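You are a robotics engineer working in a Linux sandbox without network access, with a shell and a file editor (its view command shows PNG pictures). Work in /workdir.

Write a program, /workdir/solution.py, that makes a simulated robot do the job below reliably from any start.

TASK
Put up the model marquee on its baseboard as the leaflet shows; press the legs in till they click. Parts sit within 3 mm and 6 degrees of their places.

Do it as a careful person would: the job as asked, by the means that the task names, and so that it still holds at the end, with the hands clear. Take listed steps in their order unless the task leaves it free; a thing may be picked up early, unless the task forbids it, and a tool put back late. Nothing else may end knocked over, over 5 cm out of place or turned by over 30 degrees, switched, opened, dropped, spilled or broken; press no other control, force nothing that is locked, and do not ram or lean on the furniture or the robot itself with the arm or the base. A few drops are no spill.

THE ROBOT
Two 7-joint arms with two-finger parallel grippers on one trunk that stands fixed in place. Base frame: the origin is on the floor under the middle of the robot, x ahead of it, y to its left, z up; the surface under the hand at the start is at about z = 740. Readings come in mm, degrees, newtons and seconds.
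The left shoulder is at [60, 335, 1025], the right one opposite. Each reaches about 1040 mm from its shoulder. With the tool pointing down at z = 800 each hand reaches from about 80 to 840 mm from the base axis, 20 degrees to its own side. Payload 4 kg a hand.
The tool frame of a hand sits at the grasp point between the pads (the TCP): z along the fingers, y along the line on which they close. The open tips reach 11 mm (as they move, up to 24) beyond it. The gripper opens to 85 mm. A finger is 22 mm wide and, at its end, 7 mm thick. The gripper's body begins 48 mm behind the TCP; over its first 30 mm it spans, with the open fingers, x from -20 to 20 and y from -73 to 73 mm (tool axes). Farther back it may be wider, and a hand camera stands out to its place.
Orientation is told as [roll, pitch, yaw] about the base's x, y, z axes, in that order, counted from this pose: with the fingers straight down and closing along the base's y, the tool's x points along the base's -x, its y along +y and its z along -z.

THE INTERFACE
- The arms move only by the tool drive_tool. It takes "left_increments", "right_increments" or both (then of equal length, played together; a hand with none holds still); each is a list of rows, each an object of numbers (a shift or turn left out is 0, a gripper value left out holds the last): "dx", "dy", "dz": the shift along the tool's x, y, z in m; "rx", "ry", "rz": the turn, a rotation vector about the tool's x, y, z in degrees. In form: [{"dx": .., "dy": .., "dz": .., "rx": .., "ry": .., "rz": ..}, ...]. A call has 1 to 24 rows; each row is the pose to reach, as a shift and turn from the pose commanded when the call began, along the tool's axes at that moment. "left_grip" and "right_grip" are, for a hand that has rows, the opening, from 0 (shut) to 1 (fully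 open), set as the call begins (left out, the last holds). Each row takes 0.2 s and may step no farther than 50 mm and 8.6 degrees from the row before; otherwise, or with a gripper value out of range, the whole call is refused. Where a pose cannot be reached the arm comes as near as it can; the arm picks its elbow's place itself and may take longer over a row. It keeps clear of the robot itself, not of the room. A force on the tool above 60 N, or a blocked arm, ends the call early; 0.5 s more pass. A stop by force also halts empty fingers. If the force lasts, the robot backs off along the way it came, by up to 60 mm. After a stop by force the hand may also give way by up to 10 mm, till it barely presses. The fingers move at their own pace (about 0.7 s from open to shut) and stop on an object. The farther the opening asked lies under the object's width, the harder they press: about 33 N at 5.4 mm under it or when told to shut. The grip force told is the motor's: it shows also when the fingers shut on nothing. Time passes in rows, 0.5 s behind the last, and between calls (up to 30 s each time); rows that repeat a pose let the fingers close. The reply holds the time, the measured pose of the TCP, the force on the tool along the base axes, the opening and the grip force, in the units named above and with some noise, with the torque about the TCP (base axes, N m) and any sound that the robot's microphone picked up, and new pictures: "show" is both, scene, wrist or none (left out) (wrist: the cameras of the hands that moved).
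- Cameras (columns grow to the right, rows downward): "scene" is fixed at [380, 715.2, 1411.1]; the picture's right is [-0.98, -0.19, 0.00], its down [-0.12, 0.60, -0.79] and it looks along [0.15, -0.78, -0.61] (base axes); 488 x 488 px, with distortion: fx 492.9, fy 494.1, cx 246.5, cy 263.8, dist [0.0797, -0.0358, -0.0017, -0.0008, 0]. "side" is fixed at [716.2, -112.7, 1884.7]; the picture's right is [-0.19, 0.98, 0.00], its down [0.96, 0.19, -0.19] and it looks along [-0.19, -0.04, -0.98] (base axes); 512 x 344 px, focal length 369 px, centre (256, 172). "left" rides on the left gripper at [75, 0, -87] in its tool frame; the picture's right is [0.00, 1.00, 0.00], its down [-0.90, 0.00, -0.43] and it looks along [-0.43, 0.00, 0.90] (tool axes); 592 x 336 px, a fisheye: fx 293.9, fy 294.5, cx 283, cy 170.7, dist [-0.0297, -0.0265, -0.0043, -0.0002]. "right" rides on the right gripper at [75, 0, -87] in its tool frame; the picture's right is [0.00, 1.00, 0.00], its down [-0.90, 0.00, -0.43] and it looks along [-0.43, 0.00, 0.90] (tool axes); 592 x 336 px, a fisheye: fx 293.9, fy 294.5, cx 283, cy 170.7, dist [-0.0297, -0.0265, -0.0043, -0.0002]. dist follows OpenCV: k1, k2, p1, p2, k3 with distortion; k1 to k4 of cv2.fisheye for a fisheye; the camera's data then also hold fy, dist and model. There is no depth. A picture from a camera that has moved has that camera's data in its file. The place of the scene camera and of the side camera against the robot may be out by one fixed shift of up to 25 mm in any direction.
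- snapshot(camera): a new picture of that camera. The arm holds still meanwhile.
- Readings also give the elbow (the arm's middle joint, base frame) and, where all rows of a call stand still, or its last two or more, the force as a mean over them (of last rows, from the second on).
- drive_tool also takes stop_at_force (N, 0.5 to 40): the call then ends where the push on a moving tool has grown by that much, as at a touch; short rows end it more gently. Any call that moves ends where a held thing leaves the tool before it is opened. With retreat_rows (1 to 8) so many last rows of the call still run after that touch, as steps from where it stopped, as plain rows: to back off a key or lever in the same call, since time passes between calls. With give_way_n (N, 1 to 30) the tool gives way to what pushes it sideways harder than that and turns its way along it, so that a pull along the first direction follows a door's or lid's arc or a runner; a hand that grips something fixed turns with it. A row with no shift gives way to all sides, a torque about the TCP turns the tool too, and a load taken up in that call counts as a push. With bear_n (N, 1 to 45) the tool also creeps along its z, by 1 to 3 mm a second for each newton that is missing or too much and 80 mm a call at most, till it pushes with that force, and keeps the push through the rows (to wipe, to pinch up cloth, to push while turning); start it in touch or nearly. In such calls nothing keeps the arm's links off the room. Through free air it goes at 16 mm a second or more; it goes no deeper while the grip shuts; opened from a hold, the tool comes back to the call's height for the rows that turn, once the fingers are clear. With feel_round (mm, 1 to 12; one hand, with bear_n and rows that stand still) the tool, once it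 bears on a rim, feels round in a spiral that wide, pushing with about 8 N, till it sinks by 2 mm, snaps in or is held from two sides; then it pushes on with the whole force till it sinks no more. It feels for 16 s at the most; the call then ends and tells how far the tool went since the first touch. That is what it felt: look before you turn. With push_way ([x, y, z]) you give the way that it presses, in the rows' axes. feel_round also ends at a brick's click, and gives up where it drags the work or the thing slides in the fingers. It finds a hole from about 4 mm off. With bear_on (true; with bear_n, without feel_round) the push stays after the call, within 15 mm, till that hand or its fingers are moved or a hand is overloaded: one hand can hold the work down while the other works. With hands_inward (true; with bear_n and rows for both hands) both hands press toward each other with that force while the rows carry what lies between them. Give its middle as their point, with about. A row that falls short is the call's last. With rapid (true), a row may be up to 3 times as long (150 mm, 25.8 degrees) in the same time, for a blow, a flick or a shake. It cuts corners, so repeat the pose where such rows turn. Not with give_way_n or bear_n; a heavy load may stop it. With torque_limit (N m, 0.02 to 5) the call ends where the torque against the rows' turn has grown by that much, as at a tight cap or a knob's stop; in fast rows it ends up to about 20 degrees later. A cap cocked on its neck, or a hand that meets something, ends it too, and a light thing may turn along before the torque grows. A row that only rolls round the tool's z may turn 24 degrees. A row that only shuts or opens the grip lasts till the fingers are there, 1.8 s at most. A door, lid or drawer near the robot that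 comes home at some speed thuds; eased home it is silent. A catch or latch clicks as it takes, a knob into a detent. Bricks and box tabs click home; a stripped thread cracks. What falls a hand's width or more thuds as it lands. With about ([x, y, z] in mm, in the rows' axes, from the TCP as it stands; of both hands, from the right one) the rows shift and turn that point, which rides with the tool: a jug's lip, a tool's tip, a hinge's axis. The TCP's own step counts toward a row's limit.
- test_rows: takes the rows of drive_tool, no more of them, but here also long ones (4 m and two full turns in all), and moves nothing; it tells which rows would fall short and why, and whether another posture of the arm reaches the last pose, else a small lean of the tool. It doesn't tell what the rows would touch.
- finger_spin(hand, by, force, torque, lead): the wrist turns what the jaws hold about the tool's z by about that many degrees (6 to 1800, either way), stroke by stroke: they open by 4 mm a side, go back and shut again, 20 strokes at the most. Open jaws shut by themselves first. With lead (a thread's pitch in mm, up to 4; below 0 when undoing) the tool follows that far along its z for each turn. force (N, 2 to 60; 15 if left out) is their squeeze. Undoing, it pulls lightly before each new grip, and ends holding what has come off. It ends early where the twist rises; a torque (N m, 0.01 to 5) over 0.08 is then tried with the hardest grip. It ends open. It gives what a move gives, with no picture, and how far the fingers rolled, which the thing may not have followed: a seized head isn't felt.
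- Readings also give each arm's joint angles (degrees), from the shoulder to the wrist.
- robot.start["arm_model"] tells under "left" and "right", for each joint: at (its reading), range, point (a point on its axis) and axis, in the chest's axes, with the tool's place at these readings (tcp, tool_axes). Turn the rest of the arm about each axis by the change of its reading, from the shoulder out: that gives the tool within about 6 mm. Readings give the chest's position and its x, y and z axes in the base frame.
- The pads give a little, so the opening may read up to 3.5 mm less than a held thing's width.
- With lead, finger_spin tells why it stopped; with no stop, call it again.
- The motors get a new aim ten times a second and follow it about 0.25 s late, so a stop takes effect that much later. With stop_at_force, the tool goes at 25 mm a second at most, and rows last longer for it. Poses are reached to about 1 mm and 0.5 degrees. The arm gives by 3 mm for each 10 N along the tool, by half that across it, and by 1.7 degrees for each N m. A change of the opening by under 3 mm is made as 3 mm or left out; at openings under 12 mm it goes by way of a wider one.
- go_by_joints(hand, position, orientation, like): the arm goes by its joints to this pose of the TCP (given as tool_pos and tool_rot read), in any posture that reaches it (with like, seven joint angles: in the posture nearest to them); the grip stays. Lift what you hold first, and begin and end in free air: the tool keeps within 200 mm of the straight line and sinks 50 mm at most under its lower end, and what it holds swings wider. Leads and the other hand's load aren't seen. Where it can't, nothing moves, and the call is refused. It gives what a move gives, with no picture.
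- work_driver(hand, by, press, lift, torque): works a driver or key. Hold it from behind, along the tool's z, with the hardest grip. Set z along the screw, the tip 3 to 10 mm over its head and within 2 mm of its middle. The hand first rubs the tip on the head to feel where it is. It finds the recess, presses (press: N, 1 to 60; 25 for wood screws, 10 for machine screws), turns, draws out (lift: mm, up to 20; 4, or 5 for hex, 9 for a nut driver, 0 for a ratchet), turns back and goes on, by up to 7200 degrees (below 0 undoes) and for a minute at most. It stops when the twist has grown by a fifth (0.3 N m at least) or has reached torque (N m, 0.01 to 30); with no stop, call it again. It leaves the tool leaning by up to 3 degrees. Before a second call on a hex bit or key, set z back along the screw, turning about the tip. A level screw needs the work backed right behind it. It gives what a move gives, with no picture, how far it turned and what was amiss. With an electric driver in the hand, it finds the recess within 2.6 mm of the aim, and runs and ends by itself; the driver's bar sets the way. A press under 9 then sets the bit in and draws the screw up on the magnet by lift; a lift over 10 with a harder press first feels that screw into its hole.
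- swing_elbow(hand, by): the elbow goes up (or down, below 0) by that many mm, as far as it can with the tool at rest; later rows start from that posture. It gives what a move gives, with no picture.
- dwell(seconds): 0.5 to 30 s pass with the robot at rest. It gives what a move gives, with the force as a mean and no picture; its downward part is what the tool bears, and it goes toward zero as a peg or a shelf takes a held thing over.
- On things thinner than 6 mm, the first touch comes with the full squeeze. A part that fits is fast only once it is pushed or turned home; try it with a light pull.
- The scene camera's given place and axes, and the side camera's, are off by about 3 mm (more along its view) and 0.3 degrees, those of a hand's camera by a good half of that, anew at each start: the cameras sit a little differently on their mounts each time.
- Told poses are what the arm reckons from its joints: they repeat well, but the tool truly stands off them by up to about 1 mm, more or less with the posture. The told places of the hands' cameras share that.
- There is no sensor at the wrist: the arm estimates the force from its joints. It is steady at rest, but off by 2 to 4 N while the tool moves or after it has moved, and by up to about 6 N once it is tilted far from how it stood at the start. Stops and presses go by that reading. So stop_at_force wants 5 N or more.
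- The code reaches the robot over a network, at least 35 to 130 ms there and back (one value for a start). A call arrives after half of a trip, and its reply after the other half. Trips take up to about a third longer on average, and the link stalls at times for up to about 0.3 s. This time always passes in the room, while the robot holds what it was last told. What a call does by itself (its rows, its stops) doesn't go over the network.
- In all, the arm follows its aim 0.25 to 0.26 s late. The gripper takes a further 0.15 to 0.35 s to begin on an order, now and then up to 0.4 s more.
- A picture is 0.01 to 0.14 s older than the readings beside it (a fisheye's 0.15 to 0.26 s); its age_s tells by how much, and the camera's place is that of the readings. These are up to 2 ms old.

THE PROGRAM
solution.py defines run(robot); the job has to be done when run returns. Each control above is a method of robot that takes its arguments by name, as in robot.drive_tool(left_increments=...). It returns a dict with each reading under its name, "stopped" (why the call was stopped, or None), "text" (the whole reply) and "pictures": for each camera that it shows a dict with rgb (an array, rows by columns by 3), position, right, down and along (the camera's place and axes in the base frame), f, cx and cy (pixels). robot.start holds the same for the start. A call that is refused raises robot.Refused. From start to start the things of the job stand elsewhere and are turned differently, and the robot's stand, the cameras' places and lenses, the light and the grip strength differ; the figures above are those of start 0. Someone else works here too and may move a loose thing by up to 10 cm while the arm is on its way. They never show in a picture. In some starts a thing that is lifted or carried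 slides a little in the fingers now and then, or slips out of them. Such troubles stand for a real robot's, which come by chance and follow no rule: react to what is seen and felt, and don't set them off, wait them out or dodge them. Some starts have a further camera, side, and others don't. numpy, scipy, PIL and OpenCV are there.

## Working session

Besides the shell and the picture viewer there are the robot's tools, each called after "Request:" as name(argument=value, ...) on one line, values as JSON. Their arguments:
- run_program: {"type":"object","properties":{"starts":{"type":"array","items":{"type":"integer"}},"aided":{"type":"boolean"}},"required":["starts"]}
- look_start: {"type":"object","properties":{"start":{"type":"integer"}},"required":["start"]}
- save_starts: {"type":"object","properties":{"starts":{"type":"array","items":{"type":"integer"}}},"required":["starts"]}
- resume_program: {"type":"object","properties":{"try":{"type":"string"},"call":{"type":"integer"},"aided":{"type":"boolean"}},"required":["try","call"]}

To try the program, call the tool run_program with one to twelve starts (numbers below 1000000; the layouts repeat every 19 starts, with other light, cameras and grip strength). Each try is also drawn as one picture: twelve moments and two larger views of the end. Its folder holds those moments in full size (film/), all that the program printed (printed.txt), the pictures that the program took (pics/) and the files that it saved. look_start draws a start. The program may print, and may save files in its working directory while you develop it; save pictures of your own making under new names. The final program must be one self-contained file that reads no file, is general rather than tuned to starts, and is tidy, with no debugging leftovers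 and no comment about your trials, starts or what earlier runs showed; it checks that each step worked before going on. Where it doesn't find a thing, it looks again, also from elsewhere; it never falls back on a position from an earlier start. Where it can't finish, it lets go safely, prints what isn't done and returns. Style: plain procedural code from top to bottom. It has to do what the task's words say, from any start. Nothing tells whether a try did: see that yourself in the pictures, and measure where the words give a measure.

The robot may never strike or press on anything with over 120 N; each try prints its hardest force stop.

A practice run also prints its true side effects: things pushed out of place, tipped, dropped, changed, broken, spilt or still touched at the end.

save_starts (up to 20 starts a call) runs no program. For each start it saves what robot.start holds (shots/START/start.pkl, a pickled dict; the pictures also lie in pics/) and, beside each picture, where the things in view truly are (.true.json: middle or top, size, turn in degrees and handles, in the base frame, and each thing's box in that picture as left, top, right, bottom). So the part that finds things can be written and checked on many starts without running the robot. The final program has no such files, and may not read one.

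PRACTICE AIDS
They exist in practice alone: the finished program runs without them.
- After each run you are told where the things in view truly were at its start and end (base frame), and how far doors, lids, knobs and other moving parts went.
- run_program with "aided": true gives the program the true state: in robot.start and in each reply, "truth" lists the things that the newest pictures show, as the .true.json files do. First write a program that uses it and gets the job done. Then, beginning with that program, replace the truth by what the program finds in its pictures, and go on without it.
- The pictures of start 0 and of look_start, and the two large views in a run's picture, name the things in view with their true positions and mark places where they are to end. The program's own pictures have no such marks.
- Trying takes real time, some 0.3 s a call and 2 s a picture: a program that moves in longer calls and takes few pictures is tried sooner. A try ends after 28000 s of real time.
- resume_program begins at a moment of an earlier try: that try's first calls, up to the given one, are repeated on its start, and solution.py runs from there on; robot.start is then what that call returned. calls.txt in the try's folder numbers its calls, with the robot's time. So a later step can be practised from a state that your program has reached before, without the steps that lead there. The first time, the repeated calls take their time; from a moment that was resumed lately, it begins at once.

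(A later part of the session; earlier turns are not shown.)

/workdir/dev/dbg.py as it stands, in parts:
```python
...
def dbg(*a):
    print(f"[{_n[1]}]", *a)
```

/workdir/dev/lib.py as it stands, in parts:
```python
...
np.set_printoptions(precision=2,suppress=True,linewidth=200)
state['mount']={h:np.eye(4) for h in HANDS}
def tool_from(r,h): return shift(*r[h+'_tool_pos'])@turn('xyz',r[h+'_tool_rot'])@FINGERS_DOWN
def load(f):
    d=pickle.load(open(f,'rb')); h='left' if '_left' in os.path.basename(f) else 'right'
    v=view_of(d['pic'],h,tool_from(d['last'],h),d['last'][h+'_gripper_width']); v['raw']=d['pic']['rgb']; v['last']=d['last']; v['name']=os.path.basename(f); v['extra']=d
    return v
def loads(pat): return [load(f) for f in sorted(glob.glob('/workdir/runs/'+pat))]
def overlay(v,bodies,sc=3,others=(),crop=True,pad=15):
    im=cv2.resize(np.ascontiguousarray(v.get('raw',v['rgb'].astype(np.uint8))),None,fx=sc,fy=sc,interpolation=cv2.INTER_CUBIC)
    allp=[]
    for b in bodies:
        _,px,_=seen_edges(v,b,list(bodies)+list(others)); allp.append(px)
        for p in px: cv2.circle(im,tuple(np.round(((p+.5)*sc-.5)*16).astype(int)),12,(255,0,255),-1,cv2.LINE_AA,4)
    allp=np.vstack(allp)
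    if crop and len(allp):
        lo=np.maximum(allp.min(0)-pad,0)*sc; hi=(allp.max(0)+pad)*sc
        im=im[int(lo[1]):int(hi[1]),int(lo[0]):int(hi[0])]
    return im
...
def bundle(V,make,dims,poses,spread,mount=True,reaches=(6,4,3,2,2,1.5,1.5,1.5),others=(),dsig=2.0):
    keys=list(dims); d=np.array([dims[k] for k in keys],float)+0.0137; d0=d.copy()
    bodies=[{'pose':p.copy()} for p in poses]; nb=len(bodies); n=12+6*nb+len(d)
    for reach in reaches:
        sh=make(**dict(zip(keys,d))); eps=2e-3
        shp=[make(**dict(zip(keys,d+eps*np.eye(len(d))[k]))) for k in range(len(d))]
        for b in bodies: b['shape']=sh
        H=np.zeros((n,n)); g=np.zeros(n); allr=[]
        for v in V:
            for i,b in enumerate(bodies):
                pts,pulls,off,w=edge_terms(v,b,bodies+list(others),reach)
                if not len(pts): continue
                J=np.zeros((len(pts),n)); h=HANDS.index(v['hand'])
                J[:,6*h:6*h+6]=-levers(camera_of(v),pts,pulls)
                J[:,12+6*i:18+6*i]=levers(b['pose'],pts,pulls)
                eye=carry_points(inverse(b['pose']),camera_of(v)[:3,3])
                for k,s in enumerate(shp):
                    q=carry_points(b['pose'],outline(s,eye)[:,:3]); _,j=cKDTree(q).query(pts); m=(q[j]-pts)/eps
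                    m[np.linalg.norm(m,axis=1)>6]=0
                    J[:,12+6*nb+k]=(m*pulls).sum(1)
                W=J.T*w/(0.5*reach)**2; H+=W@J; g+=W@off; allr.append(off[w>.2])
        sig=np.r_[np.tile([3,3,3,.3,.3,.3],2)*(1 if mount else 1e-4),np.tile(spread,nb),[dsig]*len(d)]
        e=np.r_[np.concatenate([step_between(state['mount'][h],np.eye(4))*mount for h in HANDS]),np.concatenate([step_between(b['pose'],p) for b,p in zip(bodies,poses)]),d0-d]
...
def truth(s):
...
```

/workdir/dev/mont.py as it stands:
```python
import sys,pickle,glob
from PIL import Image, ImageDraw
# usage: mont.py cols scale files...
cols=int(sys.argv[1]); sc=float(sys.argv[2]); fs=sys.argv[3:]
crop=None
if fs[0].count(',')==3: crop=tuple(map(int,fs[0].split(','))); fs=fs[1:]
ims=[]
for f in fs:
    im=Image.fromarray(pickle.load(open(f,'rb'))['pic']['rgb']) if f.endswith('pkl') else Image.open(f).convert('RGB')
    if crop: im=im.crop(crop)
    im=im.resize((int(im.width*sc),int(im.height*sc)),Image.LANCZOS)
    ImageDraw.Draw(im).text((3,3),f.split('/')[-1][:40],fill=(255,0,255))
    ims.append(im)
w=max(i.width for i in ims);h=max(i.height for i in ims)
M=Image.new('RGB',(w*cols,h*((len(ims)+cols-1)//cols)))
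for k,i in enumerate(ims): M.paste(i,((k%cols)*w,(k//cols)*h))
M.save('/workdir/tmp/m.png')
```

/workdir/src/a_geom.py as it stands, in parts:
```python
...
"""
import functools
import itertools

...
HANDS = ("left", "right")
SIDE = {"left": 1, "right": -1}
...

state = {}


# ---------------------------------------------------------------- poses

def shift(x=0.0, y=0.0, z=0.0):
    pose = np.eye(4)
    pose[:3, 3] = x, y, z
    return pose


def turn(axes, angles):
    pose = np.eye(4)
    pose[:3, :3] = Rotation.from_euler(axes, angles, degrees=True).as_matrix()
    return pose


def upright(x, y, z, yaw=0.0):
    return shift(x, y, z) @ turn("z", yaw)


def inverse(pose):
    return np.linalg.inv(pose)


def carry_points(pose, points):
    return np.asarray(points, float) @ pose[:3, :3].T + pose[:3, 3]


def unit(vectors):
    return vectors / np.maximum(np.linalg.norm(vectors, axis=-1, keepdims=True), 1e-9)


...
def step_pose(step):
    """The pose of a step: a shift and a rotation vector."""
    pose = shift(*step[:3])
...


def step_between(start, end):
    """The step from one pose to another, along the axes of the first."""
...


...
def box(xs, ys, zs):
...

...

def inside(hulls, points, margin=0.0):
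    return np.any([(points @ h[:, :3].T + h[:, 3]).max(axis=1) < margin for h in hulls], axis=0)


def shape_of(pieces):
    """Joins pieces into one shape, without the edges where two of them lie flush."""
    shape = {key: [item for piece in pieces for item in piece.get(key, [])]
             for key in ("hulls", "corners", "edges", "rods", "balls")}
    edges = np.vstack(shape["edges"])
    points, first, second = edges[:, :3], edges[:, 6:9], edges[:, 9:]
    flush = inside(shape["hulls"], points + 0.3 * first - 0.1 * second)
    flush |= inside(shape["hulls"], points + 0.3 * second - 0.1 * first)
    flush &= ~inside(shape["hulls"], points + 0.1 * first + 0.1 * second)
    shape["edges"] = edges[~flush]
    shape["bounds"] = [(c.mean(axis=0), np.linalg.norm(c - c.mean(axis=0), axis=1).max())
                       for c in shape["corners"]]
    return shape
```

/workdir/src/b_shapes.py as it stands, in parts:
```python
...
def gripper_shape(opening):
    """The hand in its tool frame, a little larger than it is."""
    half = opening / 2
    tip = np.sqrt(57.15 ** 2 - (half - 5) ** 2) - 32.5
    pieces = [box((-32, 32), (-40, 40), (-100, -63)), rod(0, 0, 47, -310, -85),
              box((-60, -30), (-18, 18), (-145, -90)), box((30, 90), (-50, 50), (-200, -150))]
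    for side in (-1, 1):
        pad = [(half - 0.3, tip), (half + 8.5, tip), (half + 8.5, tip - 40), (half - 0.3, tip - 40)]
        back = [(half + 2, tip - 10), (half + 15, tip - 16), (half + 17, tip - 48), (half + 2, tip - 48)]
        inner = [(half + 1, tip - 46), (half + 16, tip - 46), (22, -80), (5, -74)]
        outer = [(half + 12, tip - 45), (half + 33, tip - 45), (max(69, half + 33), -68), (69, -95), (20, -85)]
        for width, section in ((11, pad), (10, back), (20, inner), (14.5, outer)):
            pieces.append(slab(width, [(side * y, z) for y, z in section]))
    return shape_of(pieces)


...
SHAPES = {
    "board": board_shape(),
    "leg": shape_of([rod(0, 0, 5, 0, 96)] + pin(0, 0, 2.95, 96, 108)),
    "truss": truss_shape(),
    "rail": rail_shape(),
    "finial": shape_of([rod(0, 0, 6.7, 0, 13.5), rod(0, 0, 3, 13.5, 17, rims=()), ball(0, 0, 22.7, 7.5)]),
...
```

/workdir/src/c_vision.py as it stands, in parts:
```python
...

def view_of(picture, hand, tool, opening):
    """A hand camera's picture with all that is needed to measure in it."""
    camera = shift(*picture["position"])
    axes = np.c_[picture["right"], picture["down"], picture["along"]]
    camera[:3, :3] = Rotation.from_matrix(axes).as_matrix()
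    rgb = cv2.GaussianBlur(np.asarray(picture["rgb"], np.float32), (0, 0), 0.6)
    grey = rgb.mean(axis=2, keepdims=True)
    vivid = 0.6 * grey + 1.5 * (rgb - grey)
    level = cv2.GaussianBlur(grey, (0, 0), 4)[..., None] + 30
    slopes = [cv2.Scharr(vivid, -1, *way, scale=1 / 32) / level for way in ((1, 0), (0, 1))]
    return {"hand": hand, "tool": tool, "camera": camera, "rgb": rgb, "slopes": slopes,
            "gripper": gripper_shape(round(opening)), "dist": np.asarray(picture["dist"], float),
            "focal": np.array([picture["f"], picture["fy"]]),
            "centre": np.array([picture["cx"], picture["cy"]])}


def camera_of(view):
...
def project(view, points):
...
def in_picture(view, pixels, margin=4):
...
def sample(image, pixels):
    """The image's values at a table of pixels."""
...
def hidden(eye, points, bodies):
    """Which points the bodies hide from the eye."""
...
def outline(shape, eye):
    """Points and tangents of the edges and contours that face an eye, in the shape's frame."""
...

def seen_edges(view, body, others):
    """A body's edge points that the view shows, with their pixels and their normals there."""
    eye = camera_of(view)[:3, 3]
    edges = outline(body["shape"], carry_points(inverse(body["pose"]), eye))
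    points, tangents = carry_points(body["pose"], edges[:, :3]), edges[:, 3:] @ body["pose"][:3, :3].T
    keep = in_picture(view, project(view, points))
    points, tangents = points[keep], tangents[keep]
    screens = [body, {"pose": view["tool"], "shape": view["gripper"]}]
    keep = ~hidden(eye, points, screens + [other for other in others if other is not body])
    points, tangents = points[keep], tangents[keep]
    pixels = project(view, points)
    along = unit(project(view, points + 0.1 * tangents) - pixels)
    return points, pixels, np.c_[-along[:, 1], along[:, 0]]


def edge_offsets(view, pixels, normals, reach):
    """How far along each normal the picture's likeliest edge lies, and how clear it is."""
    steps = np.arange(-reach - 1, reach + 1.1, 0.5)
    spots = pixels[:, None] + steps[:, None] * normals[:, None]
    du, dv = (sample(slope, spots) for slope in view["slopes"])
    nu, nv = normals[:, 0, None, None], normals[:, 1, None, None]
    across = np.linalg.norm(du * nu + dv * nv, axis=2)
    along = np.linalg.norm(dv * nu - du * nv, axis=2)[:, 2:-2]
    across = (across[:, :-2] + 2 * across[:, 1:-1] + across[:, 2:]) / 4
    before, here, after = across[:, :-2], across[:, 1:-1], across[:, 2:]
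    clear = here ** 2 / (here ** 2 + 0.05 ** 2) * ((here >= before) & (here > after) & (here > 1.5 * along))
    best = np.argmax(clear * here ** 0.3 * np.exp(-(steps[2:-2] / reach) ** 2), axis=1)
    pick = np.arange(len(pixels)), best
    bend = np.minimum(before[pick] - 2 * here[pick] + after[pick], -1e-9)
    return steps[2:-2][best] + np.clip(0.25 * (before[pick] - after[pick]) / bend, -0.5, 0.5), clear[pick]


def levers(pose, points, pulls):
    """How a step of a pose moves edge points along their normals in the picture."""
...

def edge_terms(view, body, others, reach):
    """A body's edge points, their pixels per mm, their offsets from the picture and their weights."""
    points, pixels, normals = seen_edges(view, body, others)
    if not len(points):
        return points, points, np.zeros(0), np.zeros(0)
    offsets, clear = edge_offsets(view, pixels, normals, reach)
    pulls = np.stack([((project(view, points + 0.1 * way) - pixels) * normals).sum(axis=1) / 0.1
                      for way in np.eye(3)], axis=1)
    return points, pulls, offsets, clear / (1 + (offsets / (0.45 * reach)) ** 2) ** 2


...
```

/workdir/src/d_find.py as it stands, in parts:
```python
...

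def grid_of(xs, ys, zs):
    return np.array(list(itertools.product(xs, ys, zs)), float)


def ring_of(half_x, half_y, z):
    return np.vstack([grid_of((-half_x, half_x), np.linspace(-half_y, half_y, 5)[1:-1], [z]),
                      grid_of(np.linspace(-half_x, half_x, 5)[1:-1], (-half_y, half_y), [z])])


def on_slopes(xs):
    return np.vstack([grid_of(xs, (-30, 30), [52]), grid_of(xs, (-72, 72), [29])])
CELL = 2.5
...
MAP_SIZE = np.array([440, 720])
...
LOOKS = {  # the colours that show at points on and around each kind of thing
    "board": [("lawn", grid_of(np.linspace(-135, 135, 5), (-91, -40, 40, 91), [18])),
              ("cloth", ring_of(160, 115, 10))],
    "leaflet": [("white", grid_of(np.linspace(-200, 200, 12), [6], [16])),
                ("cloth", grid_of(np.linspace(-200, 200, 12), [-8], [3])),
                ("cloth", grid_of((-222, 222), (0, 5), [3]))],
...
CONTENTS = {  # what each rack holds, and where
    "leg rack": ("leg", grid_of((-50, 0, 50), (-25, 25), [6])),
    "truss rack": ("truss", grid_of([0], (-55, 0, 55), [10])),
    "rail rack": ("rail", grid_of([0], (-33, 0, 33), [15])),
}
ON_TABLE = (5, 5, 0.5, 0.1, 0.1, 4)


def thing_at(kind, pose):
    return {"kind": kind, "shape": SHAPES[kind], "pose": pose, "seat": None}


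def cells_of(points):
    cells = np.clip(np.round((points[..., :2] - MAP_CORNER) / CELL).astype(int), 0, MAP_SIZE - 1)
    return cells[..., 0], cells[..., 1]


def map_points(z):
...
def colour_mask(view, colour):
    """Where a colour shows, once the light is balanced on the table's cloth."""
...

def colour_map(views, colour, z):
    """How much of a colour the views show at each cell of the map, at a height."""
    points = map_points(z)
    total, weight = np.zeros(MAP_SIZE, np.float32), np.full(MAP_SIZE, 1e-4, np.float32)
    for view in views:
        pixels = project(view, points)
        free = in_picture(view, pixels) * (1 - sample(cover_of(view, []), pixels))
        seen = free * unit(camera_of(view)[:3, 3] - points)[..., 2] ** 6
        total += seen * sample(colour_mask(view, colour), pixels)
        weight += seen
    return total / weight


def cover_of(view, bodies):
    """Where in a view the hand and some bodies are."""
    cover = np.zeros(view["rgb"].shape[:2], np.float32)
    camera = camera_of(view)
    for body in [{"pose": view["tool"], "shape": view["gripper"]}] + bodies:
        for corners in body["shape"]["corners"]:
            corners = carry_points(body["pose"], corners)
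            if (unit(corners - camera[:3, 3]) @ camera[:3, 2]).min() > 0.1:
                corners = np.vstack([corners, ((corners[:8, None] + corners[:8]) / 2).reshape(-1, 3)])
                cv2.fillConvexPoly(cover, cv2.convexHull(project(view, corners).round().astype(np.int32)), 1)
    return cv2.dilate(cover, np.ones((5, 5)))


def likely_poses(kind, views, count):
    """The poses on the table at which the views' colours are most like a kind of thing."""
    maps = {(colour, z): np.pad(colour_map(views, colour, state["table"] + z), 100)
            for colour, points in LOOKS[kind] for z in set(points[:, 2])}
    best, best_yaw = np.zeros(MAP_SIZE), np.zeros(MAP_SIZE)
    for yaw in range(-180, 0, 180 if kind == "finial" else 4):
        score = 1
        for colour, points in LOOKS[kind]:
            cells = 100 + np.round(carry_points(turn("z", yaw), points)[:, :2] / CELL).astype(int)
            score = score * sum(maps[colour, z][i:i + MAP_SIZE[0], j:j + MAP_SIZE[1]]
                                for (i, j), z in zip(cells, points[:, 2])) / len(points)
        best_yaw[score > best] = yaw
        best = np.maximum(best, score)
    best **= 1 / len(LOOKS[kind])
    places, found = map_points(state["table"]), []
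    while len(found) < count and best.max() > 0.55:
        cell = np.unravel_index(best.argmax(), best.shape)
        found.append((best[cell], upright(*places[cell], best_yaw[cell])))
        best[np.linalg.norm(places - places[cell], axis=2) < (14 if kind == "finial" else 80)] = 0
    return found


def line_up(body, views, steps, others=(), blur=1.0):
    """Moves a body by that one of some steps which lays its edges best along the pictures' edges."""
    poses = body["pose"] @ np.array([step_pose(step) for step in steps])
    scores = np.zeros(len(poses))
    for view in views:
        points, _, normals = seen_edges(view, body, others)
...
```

View /workdir/tmp/m.png

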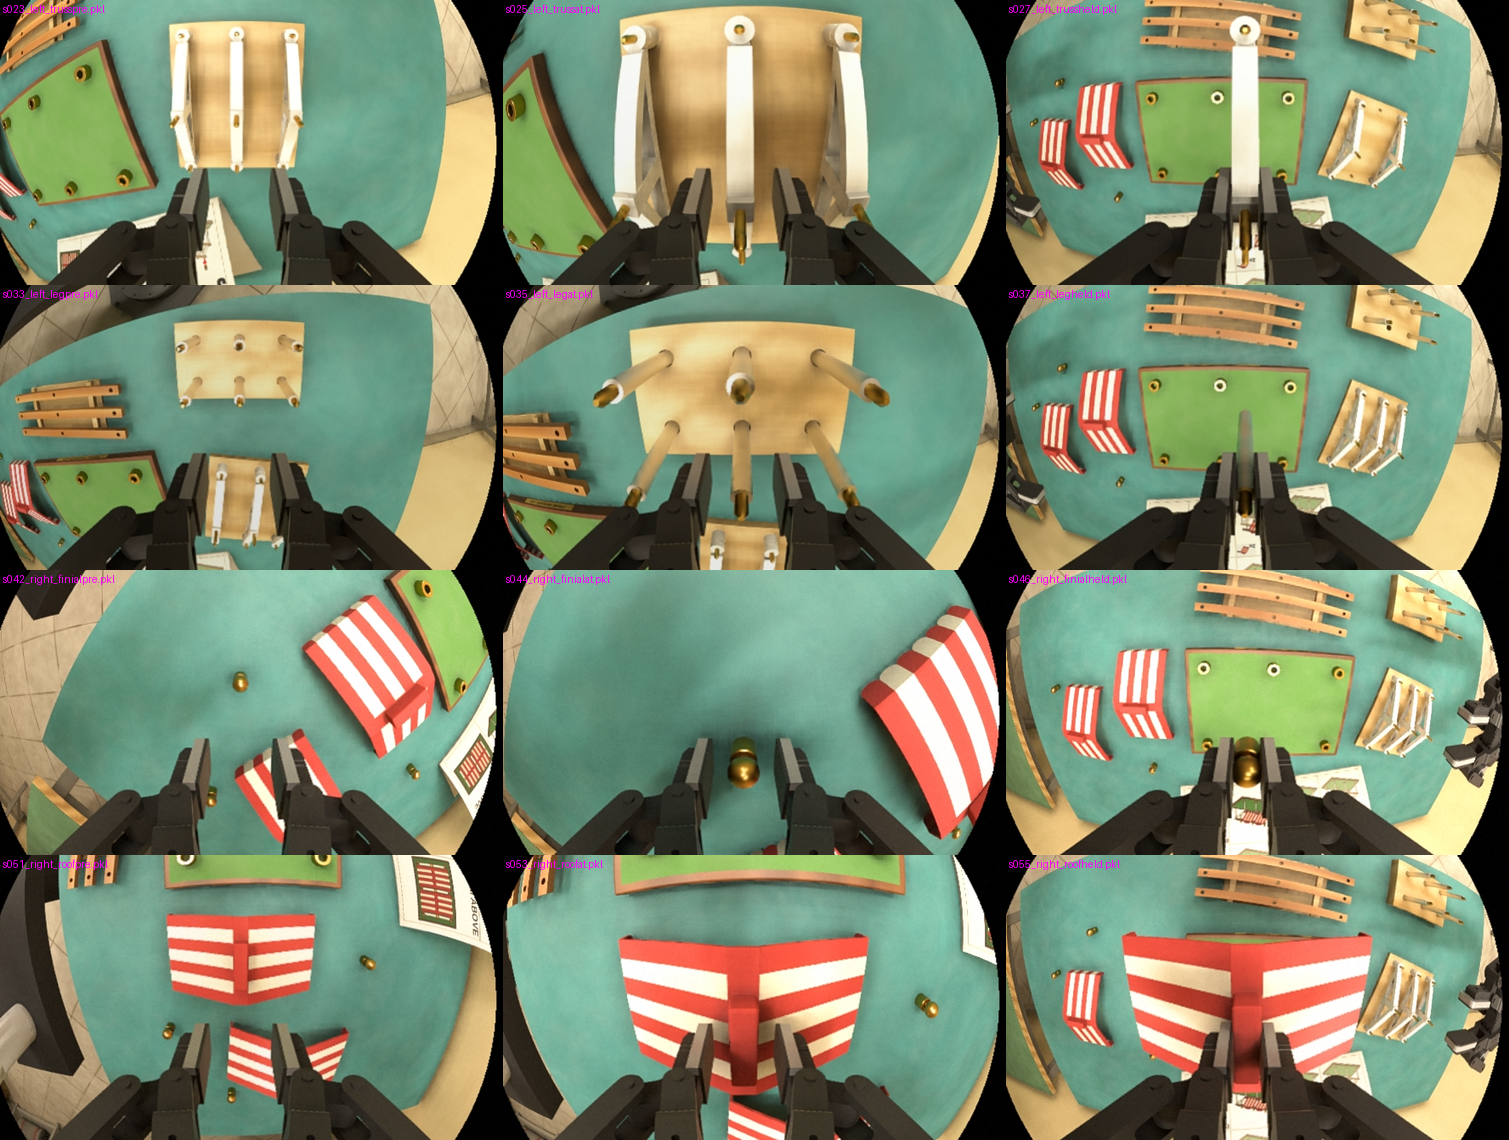

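```bash
cd /workdir; python3 - <<'E'
import re
p='src/a_geom.py'; s=open(p).read()
s=s.replace('''def inside(hulls, points, margin=0.0):''','''def grid_of(xs, ys, zs):
    return np.stack(np.meshgrid(xs, ys, zs, indexing="ij"), axis=-1).reshape(-1, 3).astype(float)


def skin_of(corners, planes):
    points = grid_of(*(np.arange(low + 0.1, high, 7) for low, high in zip(corners.min(0), corners.max(0))))
    return points[inside([planes], points) & ~inside([planes], points, -7)]


def inside(hulls, points, margin=0.0):''')
s=s.replace('''    shape["bounds"] =''','''    shape["skin"] = np.vstack([points, *shape["corners"], *map(skin_of, shape["corners"], shape["hulls"])])
    shape["bounds"] =''')
open(p,'w').write(s)
p='src/b_shapes.py'; s=open(p).read()
s=s.replace('''box((30, 90), (-50, 50), (-200, -150))]''','''box((30, 90), (-50, 50), (-200, -150)),
              box((40, 102), (-20, 20), (-125, -90))]''')
open(p,'w').write(s)
E
python3 dev/mont.py 2 1.3 runs/002_start7/s010*.pkl runs/002_start7/s011*.pkl runs/003_start5/s02[89]*.pkl runs/003_start5/s03[89]*.pkl
```

```text
(no output)
```

View /workdir/tmp/m.png

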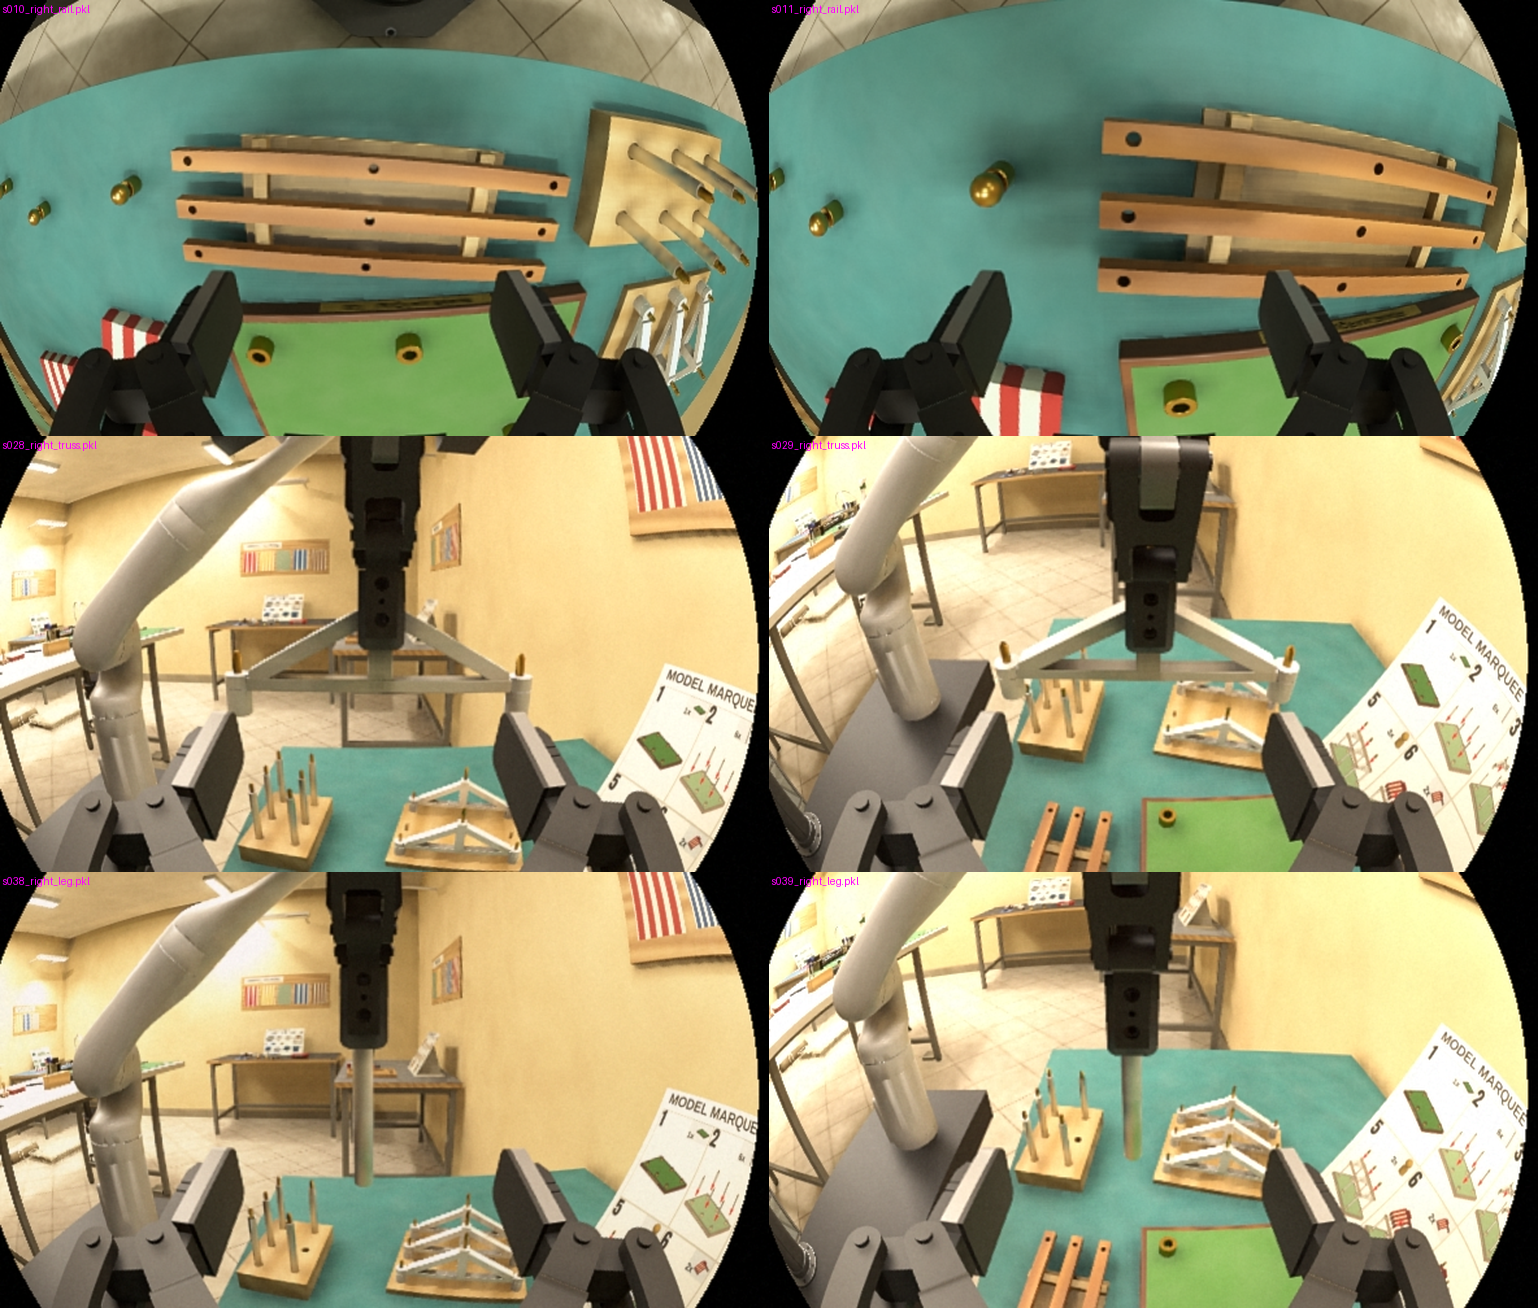

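```bash
cd /workdir; python3 - <<'E'
p='src/a_geom.py'; s=open(p).read()
s=s.replace('import functools\n','import dataclasses\nimport functools\n')
s=s.replace('''state = {}
''','''state = {}


@dataclasses.dataclass(eq=False)
class Thing:
    """Something in the room. It may ride on a rack or the board, and fill a seat of the marquee."""
    kind: str
    shape: dict
    pose: np.ndarray
    on: object = None
    seat: object = None


class Trouble(Exception):
    """A step did not work."""
''')
s=s.replace('''def inverse(pose):''','''def raised(pose, height):
    return shift(0, 0, height) @ pose


def inverse(pose):''')
open(p,'w').write(s)

p='src/c_vision.py'; s=open(p).read()
s=s.replace('def view_of(picture, hand, tool, opening):','def view_of(picture, hand, screens):')
s=s.replace('''    return {"hand": hand, "tool": tool, "camera": camera, "rgb": rgb, "slopes": slopes,
            "gripper": gripper_shape(round(opening)), "dist": np.asarray(picture["dist"], float),
            "focal": np.array([picture["f"], picture["fy"]]),
''','''    return {"hand": hand, "screens": screens, "camera": camera, "rgb": rgb, "slopes": slopes,
            "dist": np.asarray(picture["dist"], float), "focal": np.array([picture["f"], picture["fy"]]),
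''')
s=s.replace('body["pose"]','body.pose').replace('body["shape"]','body.shape')
a=s.index('def seen_edges'); b=s.index('def edge_offsets')
s=s[:a]+'''def seen_edges(view, bodies):
    """The bodies' edge points that a view shows, with their pixels and their normals there."""
    eye = camera_of(view)[:3, 3]
    outlines = [(body.pose, outline(body.shape, carry_points(inverse(body.pose), eye))) for body in bodies]
    points = np.vstack([carry_points(pose, edges[:, :3]) for pose, edges in outlines])
    tangents = np.vstack([edges[:, 3:] @ pose[:3, :3].T for pose, edges in outlines])
    keep = in_picture(view, project(view, points))
    keep[keep] = ~hidden(eye, points[keep], {*bodies, *view["screens"], *state["things"]})
    points, tangents = points[keep], tangents[keep]
    pixels = project(view, points)
    along = unit(project(view, points + 0.1 * tangents) - pixels)
    return points, pixels, np.c_[-along[:, 1], along[:, 0]]


'''+s[b:]
a=s.index('def edge_terms')
s=s[:a]+'''def edge_terms(view, bodies, reach):
    """The bodies' edge points, their pixels per mm, their offsets from the picture and their weights."""
    points, pixels, normals = seen_edges(view, bodies)
    if not len(points):
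        return points, points, np.zeros(0), np.zeros(0)
    offsets, clear = edge_offsets(view, pixels, normals, reach)
    pulls = np.stack([((project(view, points + 0.1 * way) - pixels) * normals).sum(axis=1) / 0.1
                      for way in np.eye(3)], axis=1)
    return points, pulls, offsets, clear / (1 + (offsets / (0.45 * reach)) ** 2) ** 2


def move(bodies, pose):
    """Moves the first of some bodies to a pose, and the others along with it."""
    change = pose @ inverse(bodies[0].pose)
    for body in bodies:
        body.pose = change @ body.pose


def fit(bodies, views, spread, reaches=(6, 4, 3, 2, 2, 1.5, 1.5), expected=None):
    """Moves bodies as one onto the pictures' edges, within a spread of where the first is expected
    (along its own axes). Gives the share of their edges that the pictures bear out."""
    first = bodies[0]
    expected = first.pose if expected is None else expected
    stiffness = 1 / np.asarray(spread, float) ** 2
    for reach in reaches:
        terms = [edge_terms(view, bodies, reach) for view in views]
        points, pulls, offsets, weights = (np.concatenate(column) for column in zip(*terms))
        rows = levers(first.pose, points, pulls)
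        weighted = rows.T * weights / (0.5 * reach) ** 2
        pull = weighted @ offsets + stiffness * step_between(first.pose, expected)
        move(bodies, first.pose @ step_pose(np.linalg.solve(weighted @ rows + np.diag(stiffness), pull)))
    return weights.sum() / (len(weights) + 5)


def level_steps(reach, stride, yaws=(0,)):
    shifts = np.arange(-reach, reach + 0.1, stride)
    return list(itertools.product(shifts, shifts, [0], [0], [0], yaws))


def line_up(bodies, views, steps, blur=1.0):
    """Moves bodies by that one of some steps which lays their edges best along the pictures' edges."""
    steps = np.array(steps, float)
    turns = Rotation.from_rotvec(steps[:, 3:], degrees=True).as_matrix()
    pose, scores = bodies[0].pose, np.zeros(len(steps))
    for view in views:
        points, _, normals = seen_edges(view, bodies)
        points, normals = points[::len(points) // 250 + 1], normals[::len(points) // 250 + 1]
        if len(points):
            du, dv = view["slopes"]
            uu, vv, uv = (du * du).sum(axis=2), (dv * dv).sum(axis=2), (du * dv).sum(axis=2)
            field = cv2.GaussianBlur(np.dstack([uu - vv, 2 * uv]) / (uu + vv + 0.07 ** 2)[..., None], (0, 0), blur)
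            moved = carry_points(inverse(pose), points) @ turns.transpose(0, 2, 1) + steps[:, None, :3]
            wanted = np.c_[normals[:, 0] ** 2 - normals[:, 1] ** 2, 2 * normals[:, 0] * normals[:, 1]]
            scores += (sample(field, project(view, carry_points(pose, moved))) * wanted).sum(axis=(1, 2))
    if scores.max() > 0:
        move(bodies, pose @ step_pose(steps[scores.argmax()]))


def calibrate(board, views):
    """Finds how the cameras sit on the hands, from views of the board from several sides."""
    spread = np.r_[np.tile([2, 2, 3, 0.3, 0.3, 0.3], 2), 20, 20, 2, 0.05, 0.05, 10]
    expected = board.pose
    for reach in (8, 6, 4, 3, 2, 2, 1.5, 1.5):
        priors = [step_between(state["mount"][hand], np.eye(4)) for hand in HANDS]
        stiffness = np.diag(spread ** -2)
        pull = stiffness @ np.concatenate(priors + [step_between(board.pose, expected)])
        for view in views:
            points, pulls, offsets, weights = edge_terms(view, [board], reach)
            rows = np.hstack([-levers(camera_of(view), points, pulls) * (hand == view["hand"]) for hand in HANDS]
                             + [levers(board.pose, points, pulls)])
            weighted = rows.T * weights / (0.5 * reach) ** 2
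            stiffness, pull = stiffness + weighted @ rows, pull + weighted @ offsets
        *mounts, step = np.linalg.solve(stiffness, pull).reshape(3, 6)
        board.pose = board.pose @ step_pose(step)
        for hand, step in zip(HANDS, mounts):
            state["mount"][hand] = state["mount"][hand] @ step_pose(step)


'''
open(p,'w').write(s)

p='src/d_find.py'; s=open(p).read()
s=s.replace('''def grid_of(xs, ys, zs):
    return np.array(list(itertools.product(xs, ys, zs)), float)


''','')
a=s.index('def thing_at'); b=s.index('def cells_of')
s=s[:a]+'''def things_of(kind):
    return [thing for thing in state["things"] if thing.kind == kind]


def with_riders(thing):
    return [thing] + [other for other in state["things"] if other.on is thing]


'''+s[b:]
a=s.index('def colour_map')
s=s[:a]+'''def cover_of(view, bodies):
    """Where in a view some bodies are."""
    cover = np.zeros(view["rgb"].shape[:2], np.float32)
    camera = camera_of(view)
    for body in bodies:
        for corners in body.shape["corners"]:
            corners = carry_points(body.pose, corners)
            if len(corners) <= 8:
                corners = np.linspace(corners[:, None], corners, 5).reshape(-1, 3)
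            corners = corners[unit(corners - camera[:3, 3]) @ camera[:3, 2] > 0.2]
            if len(corners):
                cv2.fillConvexPoly(cover, cv2.convexHull(project(view, corners).round().astype(np.int32)), 1)
    return cv2.dilate(cover, np.ones((5, 5)))


def colour_map(views, covers, colour, z):
    """How much of a colour the views show at each cell of the map, at a height. What they hide is cloth."""
    points = map_points(z)
    weight = np.full(MAP_SIZE, 1e-4, np.float32)
    total = weight * (colour == "cloth")
    for view, cover in zip(views, covers):
        pixels = project(view, points)
        free = in_picture(view, pixels) * (1 - sample(cover, pixels))
        seen = free * unit(camera_of(view)[:3, 3] - points)[..., 2] ** 6
        total += seen * sample(colour_mask(view, colour), pixels)
        weight += seen
    return total / weight


def likely_poses(kind, views, count):
    """The poses on the table at which the views' colours are most like a kind of thing."""
    covers = [cover_of(view, view["screens"] + state["things"]) for view in views]
    maps = {(colour, z): np.pad(colour_map(views, covers, colour, state["table"] + z), 100)
            for colour, points in LOOKS[kind] for z in set(points[:, 2])}
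    best, best_yaw = np.zeros(MAP_SIZE), np.zeros(MAP_SIZE)
    for yaw in range(-180, 0, 180 if kind == "finial" else 4):
        score = 1
        for colour, points in LOOKS[kind]:
            cells = 100 + np.round(carry_points(turn("z", yaw), points)[:, :2] / CELL).astype(int)
            score = score * sum(maps[colour, z][i:i + MAP_SIZE[0], j:j + MAP_SIZE[1]]
                                for (i, j), z in zip(cells, points[:, 2])) / len(points)
        best_yaw[score > best] = yaw
        best = np.maximum(best, score)
    best **= 1 / len(LOOKS[kind])
    places, found = map_points(state["table"]), []
    while len(found) < count and best.max() > 0.7:
        cell = np.unravel_index(best.argmax(), best.shape)
        found.append((best[cell], upright(*places[cell], best_yaw[cell])))
        best[np.linalg.norm(places - places[cell], axis=2) < (14 if kind == "finial" else 80)] = 0
    return found


def best_views(views, bodies):
    """The two views that show most of some bodies, and from near."""
    def shown(view):
        points = seen_edges(view, bodies)[0]
        return (1 / np.linalg.norm(points - camera_of(view)[:3, 3], axis=1)).sum()
    return sorted(views, key=shown)[-2:]


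def find(kind, views):
    """Adds to the known things those of a kind that are missing and that the views show."""
    missing, found = COUNTS[kind] - len(things_of(kind)), []
    for likeness, pose in likely_poses(kind, views, missing + 3) if missing else []:
        bodies = [Thing(kind, SHAPES[kind], pose)]
        if kind in CONTENTS:
            part, places = CONTENTS[kind]
            bodies += [Thing(part, SHAPES[part], pose @ shift(*place), bodies[0]) for place in places]
        near = best_views(views, bodies)
        line_up(bodies, near, level_steps(6, 1.5, range(-3, 4)))
        share = fit(bodies, near, ON_TABLE, reaches=(3, 3, 2, 2))
        found.append((likeness ** 3 * share, bodies))
        bodies[0].dbg = likeness, share
    for merit, bodies in sorted(found, key=lambda pair: -pair[0])[:missing]:
        if merit > 0.0:
            state["things"] += bodies
    return found


'''
s=s.replace('ON_TABLE = (','''COUNTS = {"board": 1, "bay": 2, "leaflet": 1, "leg rack": 1, "truss rack": 1, "rail rack": 1, "finial": 3}
ON_TABLE = (''')
open(p,'w').write(s)

p='dev/lib.py'; s=open(p).read()
s=s.replace("state['mount']={h:np.eye(4) for h in HANDS}","state.update(mount={h:np.eye(4) for h in HANDS},things=[],table=740.0,load=None,shoulder={h:np.array([60,335*SIDE[h],1025.]) for h in HANDS})\ndef T(kind,pose): return Thing(kind,SHAPES[kind],pose)")
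s=s.replace("v=view_of(d['pic'],h,tool_from(d['last'],h),d['last'][h+'_gripper_width']);","tool=tool_from(d['last'],h); v=view_of(d['pic'],h,[Thing('hand',gripper_shape(round(d['last'][h+'_gripper_width'])),tool)]); v['tool']=tool;")
s=s.replace("seen_edges(v,b,list(bodies)+list(others))","seen_edges(v,[b])")
s=s.replace("bodies=[{'pose':p.copy()} for p in poses]","bodies=[Thing('x',None,p.copy()) for p in poses]").replace("b['pose']","b.pose").replace("b['shape']","b.shape").replace("edge_terms(v,b,bodies+list(others),reach)","edge_terms(v,[b],reach)")
open(p,'w').write(s)
E
cat > dev/f3.py <<'E'
from lib import *
for d in sorted(glob.glob('../runs/004_*'))[int(sys.argv[1])::2]:
    s=int(d.split('start')[1]); TT=truth(s); V=loads(f'004_start{s}/s*.pkl'); t0=time.time(); out=[]; state['things']=[]
    for k in COUNTS:
        F=find(k,V); o=k+':'
        for m,b in sorted(F,key=lambda p:-p[0]):
            f=b[0]
            e=min([np.linalg.norm((f.pose-p)[:2,3]) for p in TT.get(k,[f.pose])])
            o+=f" {e:.0f}({f.dbg[0]*100:.0f},{f.dbg[1]*100:.0f})"+(str(f.pose[:2,3].round()) if e>15 else '')
        out.append(o)
    print(s,round(time.time()-t0),' '.join(out))
E
cd dev; export OMP_NUM_THREADS=1 OPENBLAS_NUM_THREADS=1; python3 f3.py 0 > ../tmp/a.txt 2>&1 & python3 f3.py 1; wait; cat ../tmp/a.txt
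```

```text
1 7 board: 2(99,44) bay: 5(100,65) 5(100,64) leaflet: 0(100,39) 0(91,22) 0(91,22) 0(84,19) leg rack: 2(95,47) 253(83,6)[432. -60.] 363(82,4)[ 431. -169.] 693(77,3)[1074.  487.] truss rack: 2(94,38) rail rack: 2(99,39) 75(70,18)[ 430. -188.] 74(71,17)[441. -40.] finial: 4(100,38) 6(100,38) 6(100,35) 731(95,7)[1067.   60.] 583(93,8)[1063. -549.] 581(89,8)[1064. -521.]
11 7 board: 2(98,64) bay: 1(100,66) 1(100,64) leaflet: 0(100,53) 0(93,27) 0(92,21) 0(92,16) leg rack: 3(95,33) 208(82,15)[499. 250.] 942(87,3)[ 988. -463.] 688(79,1)[987. 130.] truss rack: 3(97,51) rail rack: 1(98,27) 77(71,10)[298.  11.] 73(70,10)[ 293. -139.] finial: 0(100,39) 1(100,39) 2(98,34) 598(87,28)[ 923. -392.] 674(86,0)[1047.   46.] 901(82,0)[1047.  553.]
16 7 board: 2(98,45) bay: 4(100,66) 4(97,71) leaflet: 0(100,39) 0(94,25) 0(93,19) 0(85,14) leg rack: 2(99,46) 192(81,11)[584. 321.] 291(81,10)[390.  -4.] 217(81,9)[388.  71.] truss rack: 2(99,47) 529(73,4)[216. 676.] 410(75,2)[246. 500.] rail rack: 2(98,34) 77(70,15)[388.  99.] 74(71,13)[391. -51.] finial: 4(100,49) 1(99,33) 1(99,26) 536(87,10)[1016. -285.] 982(86,4)[1056.  554.] 615(86,1)[1056. -550.]
3 7 board: 2(97,42) bay: 2(100,60) 2(100,60) leaflet: 0(100,45) 0(92,27) 0(84,23) 0(91,16) leg rack: 3(98,38) 306(84,7)[413. -60.] 191(82,8)[411.  55.] 698(81,3)[1098.  431.] truss rack: 5(93,38) rail rack: 3(97,33) 72(71,17)[417.  68.] 77(71,14)[422. -81.] finial: 2(99,43) 1(99,39) 2(100,36) 627(82,3)[1028. -277.] 712(82,2)[1053. -554.] 732(82,1)[1037.  156.]
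5 7 board: 3(97,60) bay: 1(100,72) 1(98,66) leaflet: 0(100,44) 0(91,24) 0(94,17) 0(89,18) leg rack: 2(100,50) 195(81,15)[536. 297.] 244(83,10)[366.  61.] 350(82,10)[349. -47.] truss rack: 3(95,52) rail rack: 1(82,32) finial: 1(99,54) 1(100,41) 2(100,39) 561(82,10)[971. 251.] 369(82,1)[ 961. -509.] 467(86,0)[1051. -556.]
8 7 board: 2(98,56) bay: 1(98,66) 1(100,62) leaflet: 0(100,54) 0(94,23) 0(93,12) 0(84,15) leg rack: 3(98,52) 153(78,14)[601. 260.] 210(80,9)[489.  38.] 316(82,8)[488. -70.] truss rack: 2(99,42) rail rack: 2(95,40) 72(71,13)[489. -87.] finial: 3(99,51) 1(100,49) 2(99,46) 840(91,17)[1061.  553.] 387(91,17)[1058. -551.] 808(87,8)[1065.  518.]
0 7 board: 4(94,43) bay: 3(98,65) 2(93,62) leaflet: 0(100,47) 0(93,21) 0(94,15) 0(86,14) leg rack: 3(94,25) 247(75,13)[700. 231.] 303(85,5)[ 456. -123.] 195(81,5)[458. -15.] truss rack: 3(92,30) 472(76,6)[276. 344.] rail rack: 1(99,22) 76(70,13)[467.   6.] 72(70,11)[ 456. -142.] finial: 2(100,41) 4(100,26) 4(93,22) 887(91,20)[1046.  561.] 639(87,7)[1065.   69.] 589(87,0)[1052. -556.]
10 7 board: 2(96,64) bay: 1(100,65) 0(100,64) leaflet: 0(100,46) 0(94,21) 0(93,15) 0(87,17) leg rack: 1(98,49) 291(83,12)[419. -80.] 201(78,11)[399.  10.] 714(77,4)[1065.  483.] truss rack: 2(99,55) rail rack: 2(98,44) 76(71,21)[396.  51.] 79(71,18)[ 430. -101.] finial: 2(99,49) 2(99,46) 1(100,43) 674(86,21)[1052. -544.] 1001(85,20)[1061.  556.] 614(85,10)[1019. -263.]
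13 7 board: 2(99,55) bay: 1(100,73) 1(100,70) leaflet: 0(100,46) 0(93,25) 0(91,24) 0(87,25) leg rack: 3(88,38) 297(81,12)[ 306. -153.] 255(78,12)[565. 154.] 681(78,8)[991. 137.] truss rack: 2(90,36) rail rack: 2(93,39) 78(70,17)[296. -22.] finial: 1(100,54) 1(100,39) 1(99,33) 690(95,25)[1033. -534.] 725(95,25)[1066. -549.] 620(100,10)[922. -67.]
18 7 board: 3(98,48) bay: 2(98,45) 2(99,38) leaflet: 0(100,40) 0(94,23) 0(91,20) 0(85,19) leg rack: 2(99,42) 163(83,14)[547. 343.] 196(79,10)[342. 152.] 1022(86,2)[ 997. -474.] truss rack: 1(99,56) 494(72,4)[213. 675.] rail rack: 4(99,34) 76(70,16)[352. 175.] 77(71,13)[342.  22.] finial: 2(100,37) 2(99,38) 3(100,37) 975(82,13)[974. 515.] 769(82,9)[974. 223.] 1051(86,1)[1049.  553.]
4 7 board: 1(97,69) bay: 1(100,70) 1(100,56) 85(71,12)[ 540. -450.] leaflet: 0(100,46) 0(91,20) 0(94,15) 0(87,12) leg rack: 1(94,54) 218(81,7)[ 482. -128.] 308(84,5)[ 453. -215.] 683(90,3)[1045.  491.] truss rack: 1(93,51) rail rack: 2(99,45) 78(70,23)[ 451. -242.] 72(71,19)[487. -96.] finial: 2(100,62) 2(100,50) 2(99,40) 370(91,20)[1060. -551.] 900(93,13)[889. 473.] 619(94,11)[1064.   79.]
6 7 board: 2(97,67) bay: 2(98,75) 2(98,71) leaflet: 0(100,53) 0(91,22) 0(94,18) 0(84,19) leg rack: 3(99,51) 905(85,8)[ 997. -465.] 622(83,4)[993. 180.] 707(81,3)[1018.  472.] truss rack: 2(94,33) 845(70,4)[ 218. -568.] rail rack: 2(98,46) 78(71,18)[334.  22.] 75(73,16)[ 346. -130.] finial: 3(100,50) 2(100,47) 2(100,42) 683(82,21)[1061. -557.] 1030(85,7)[1067.  545.] 740(82,1)[1057.   95.]
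```

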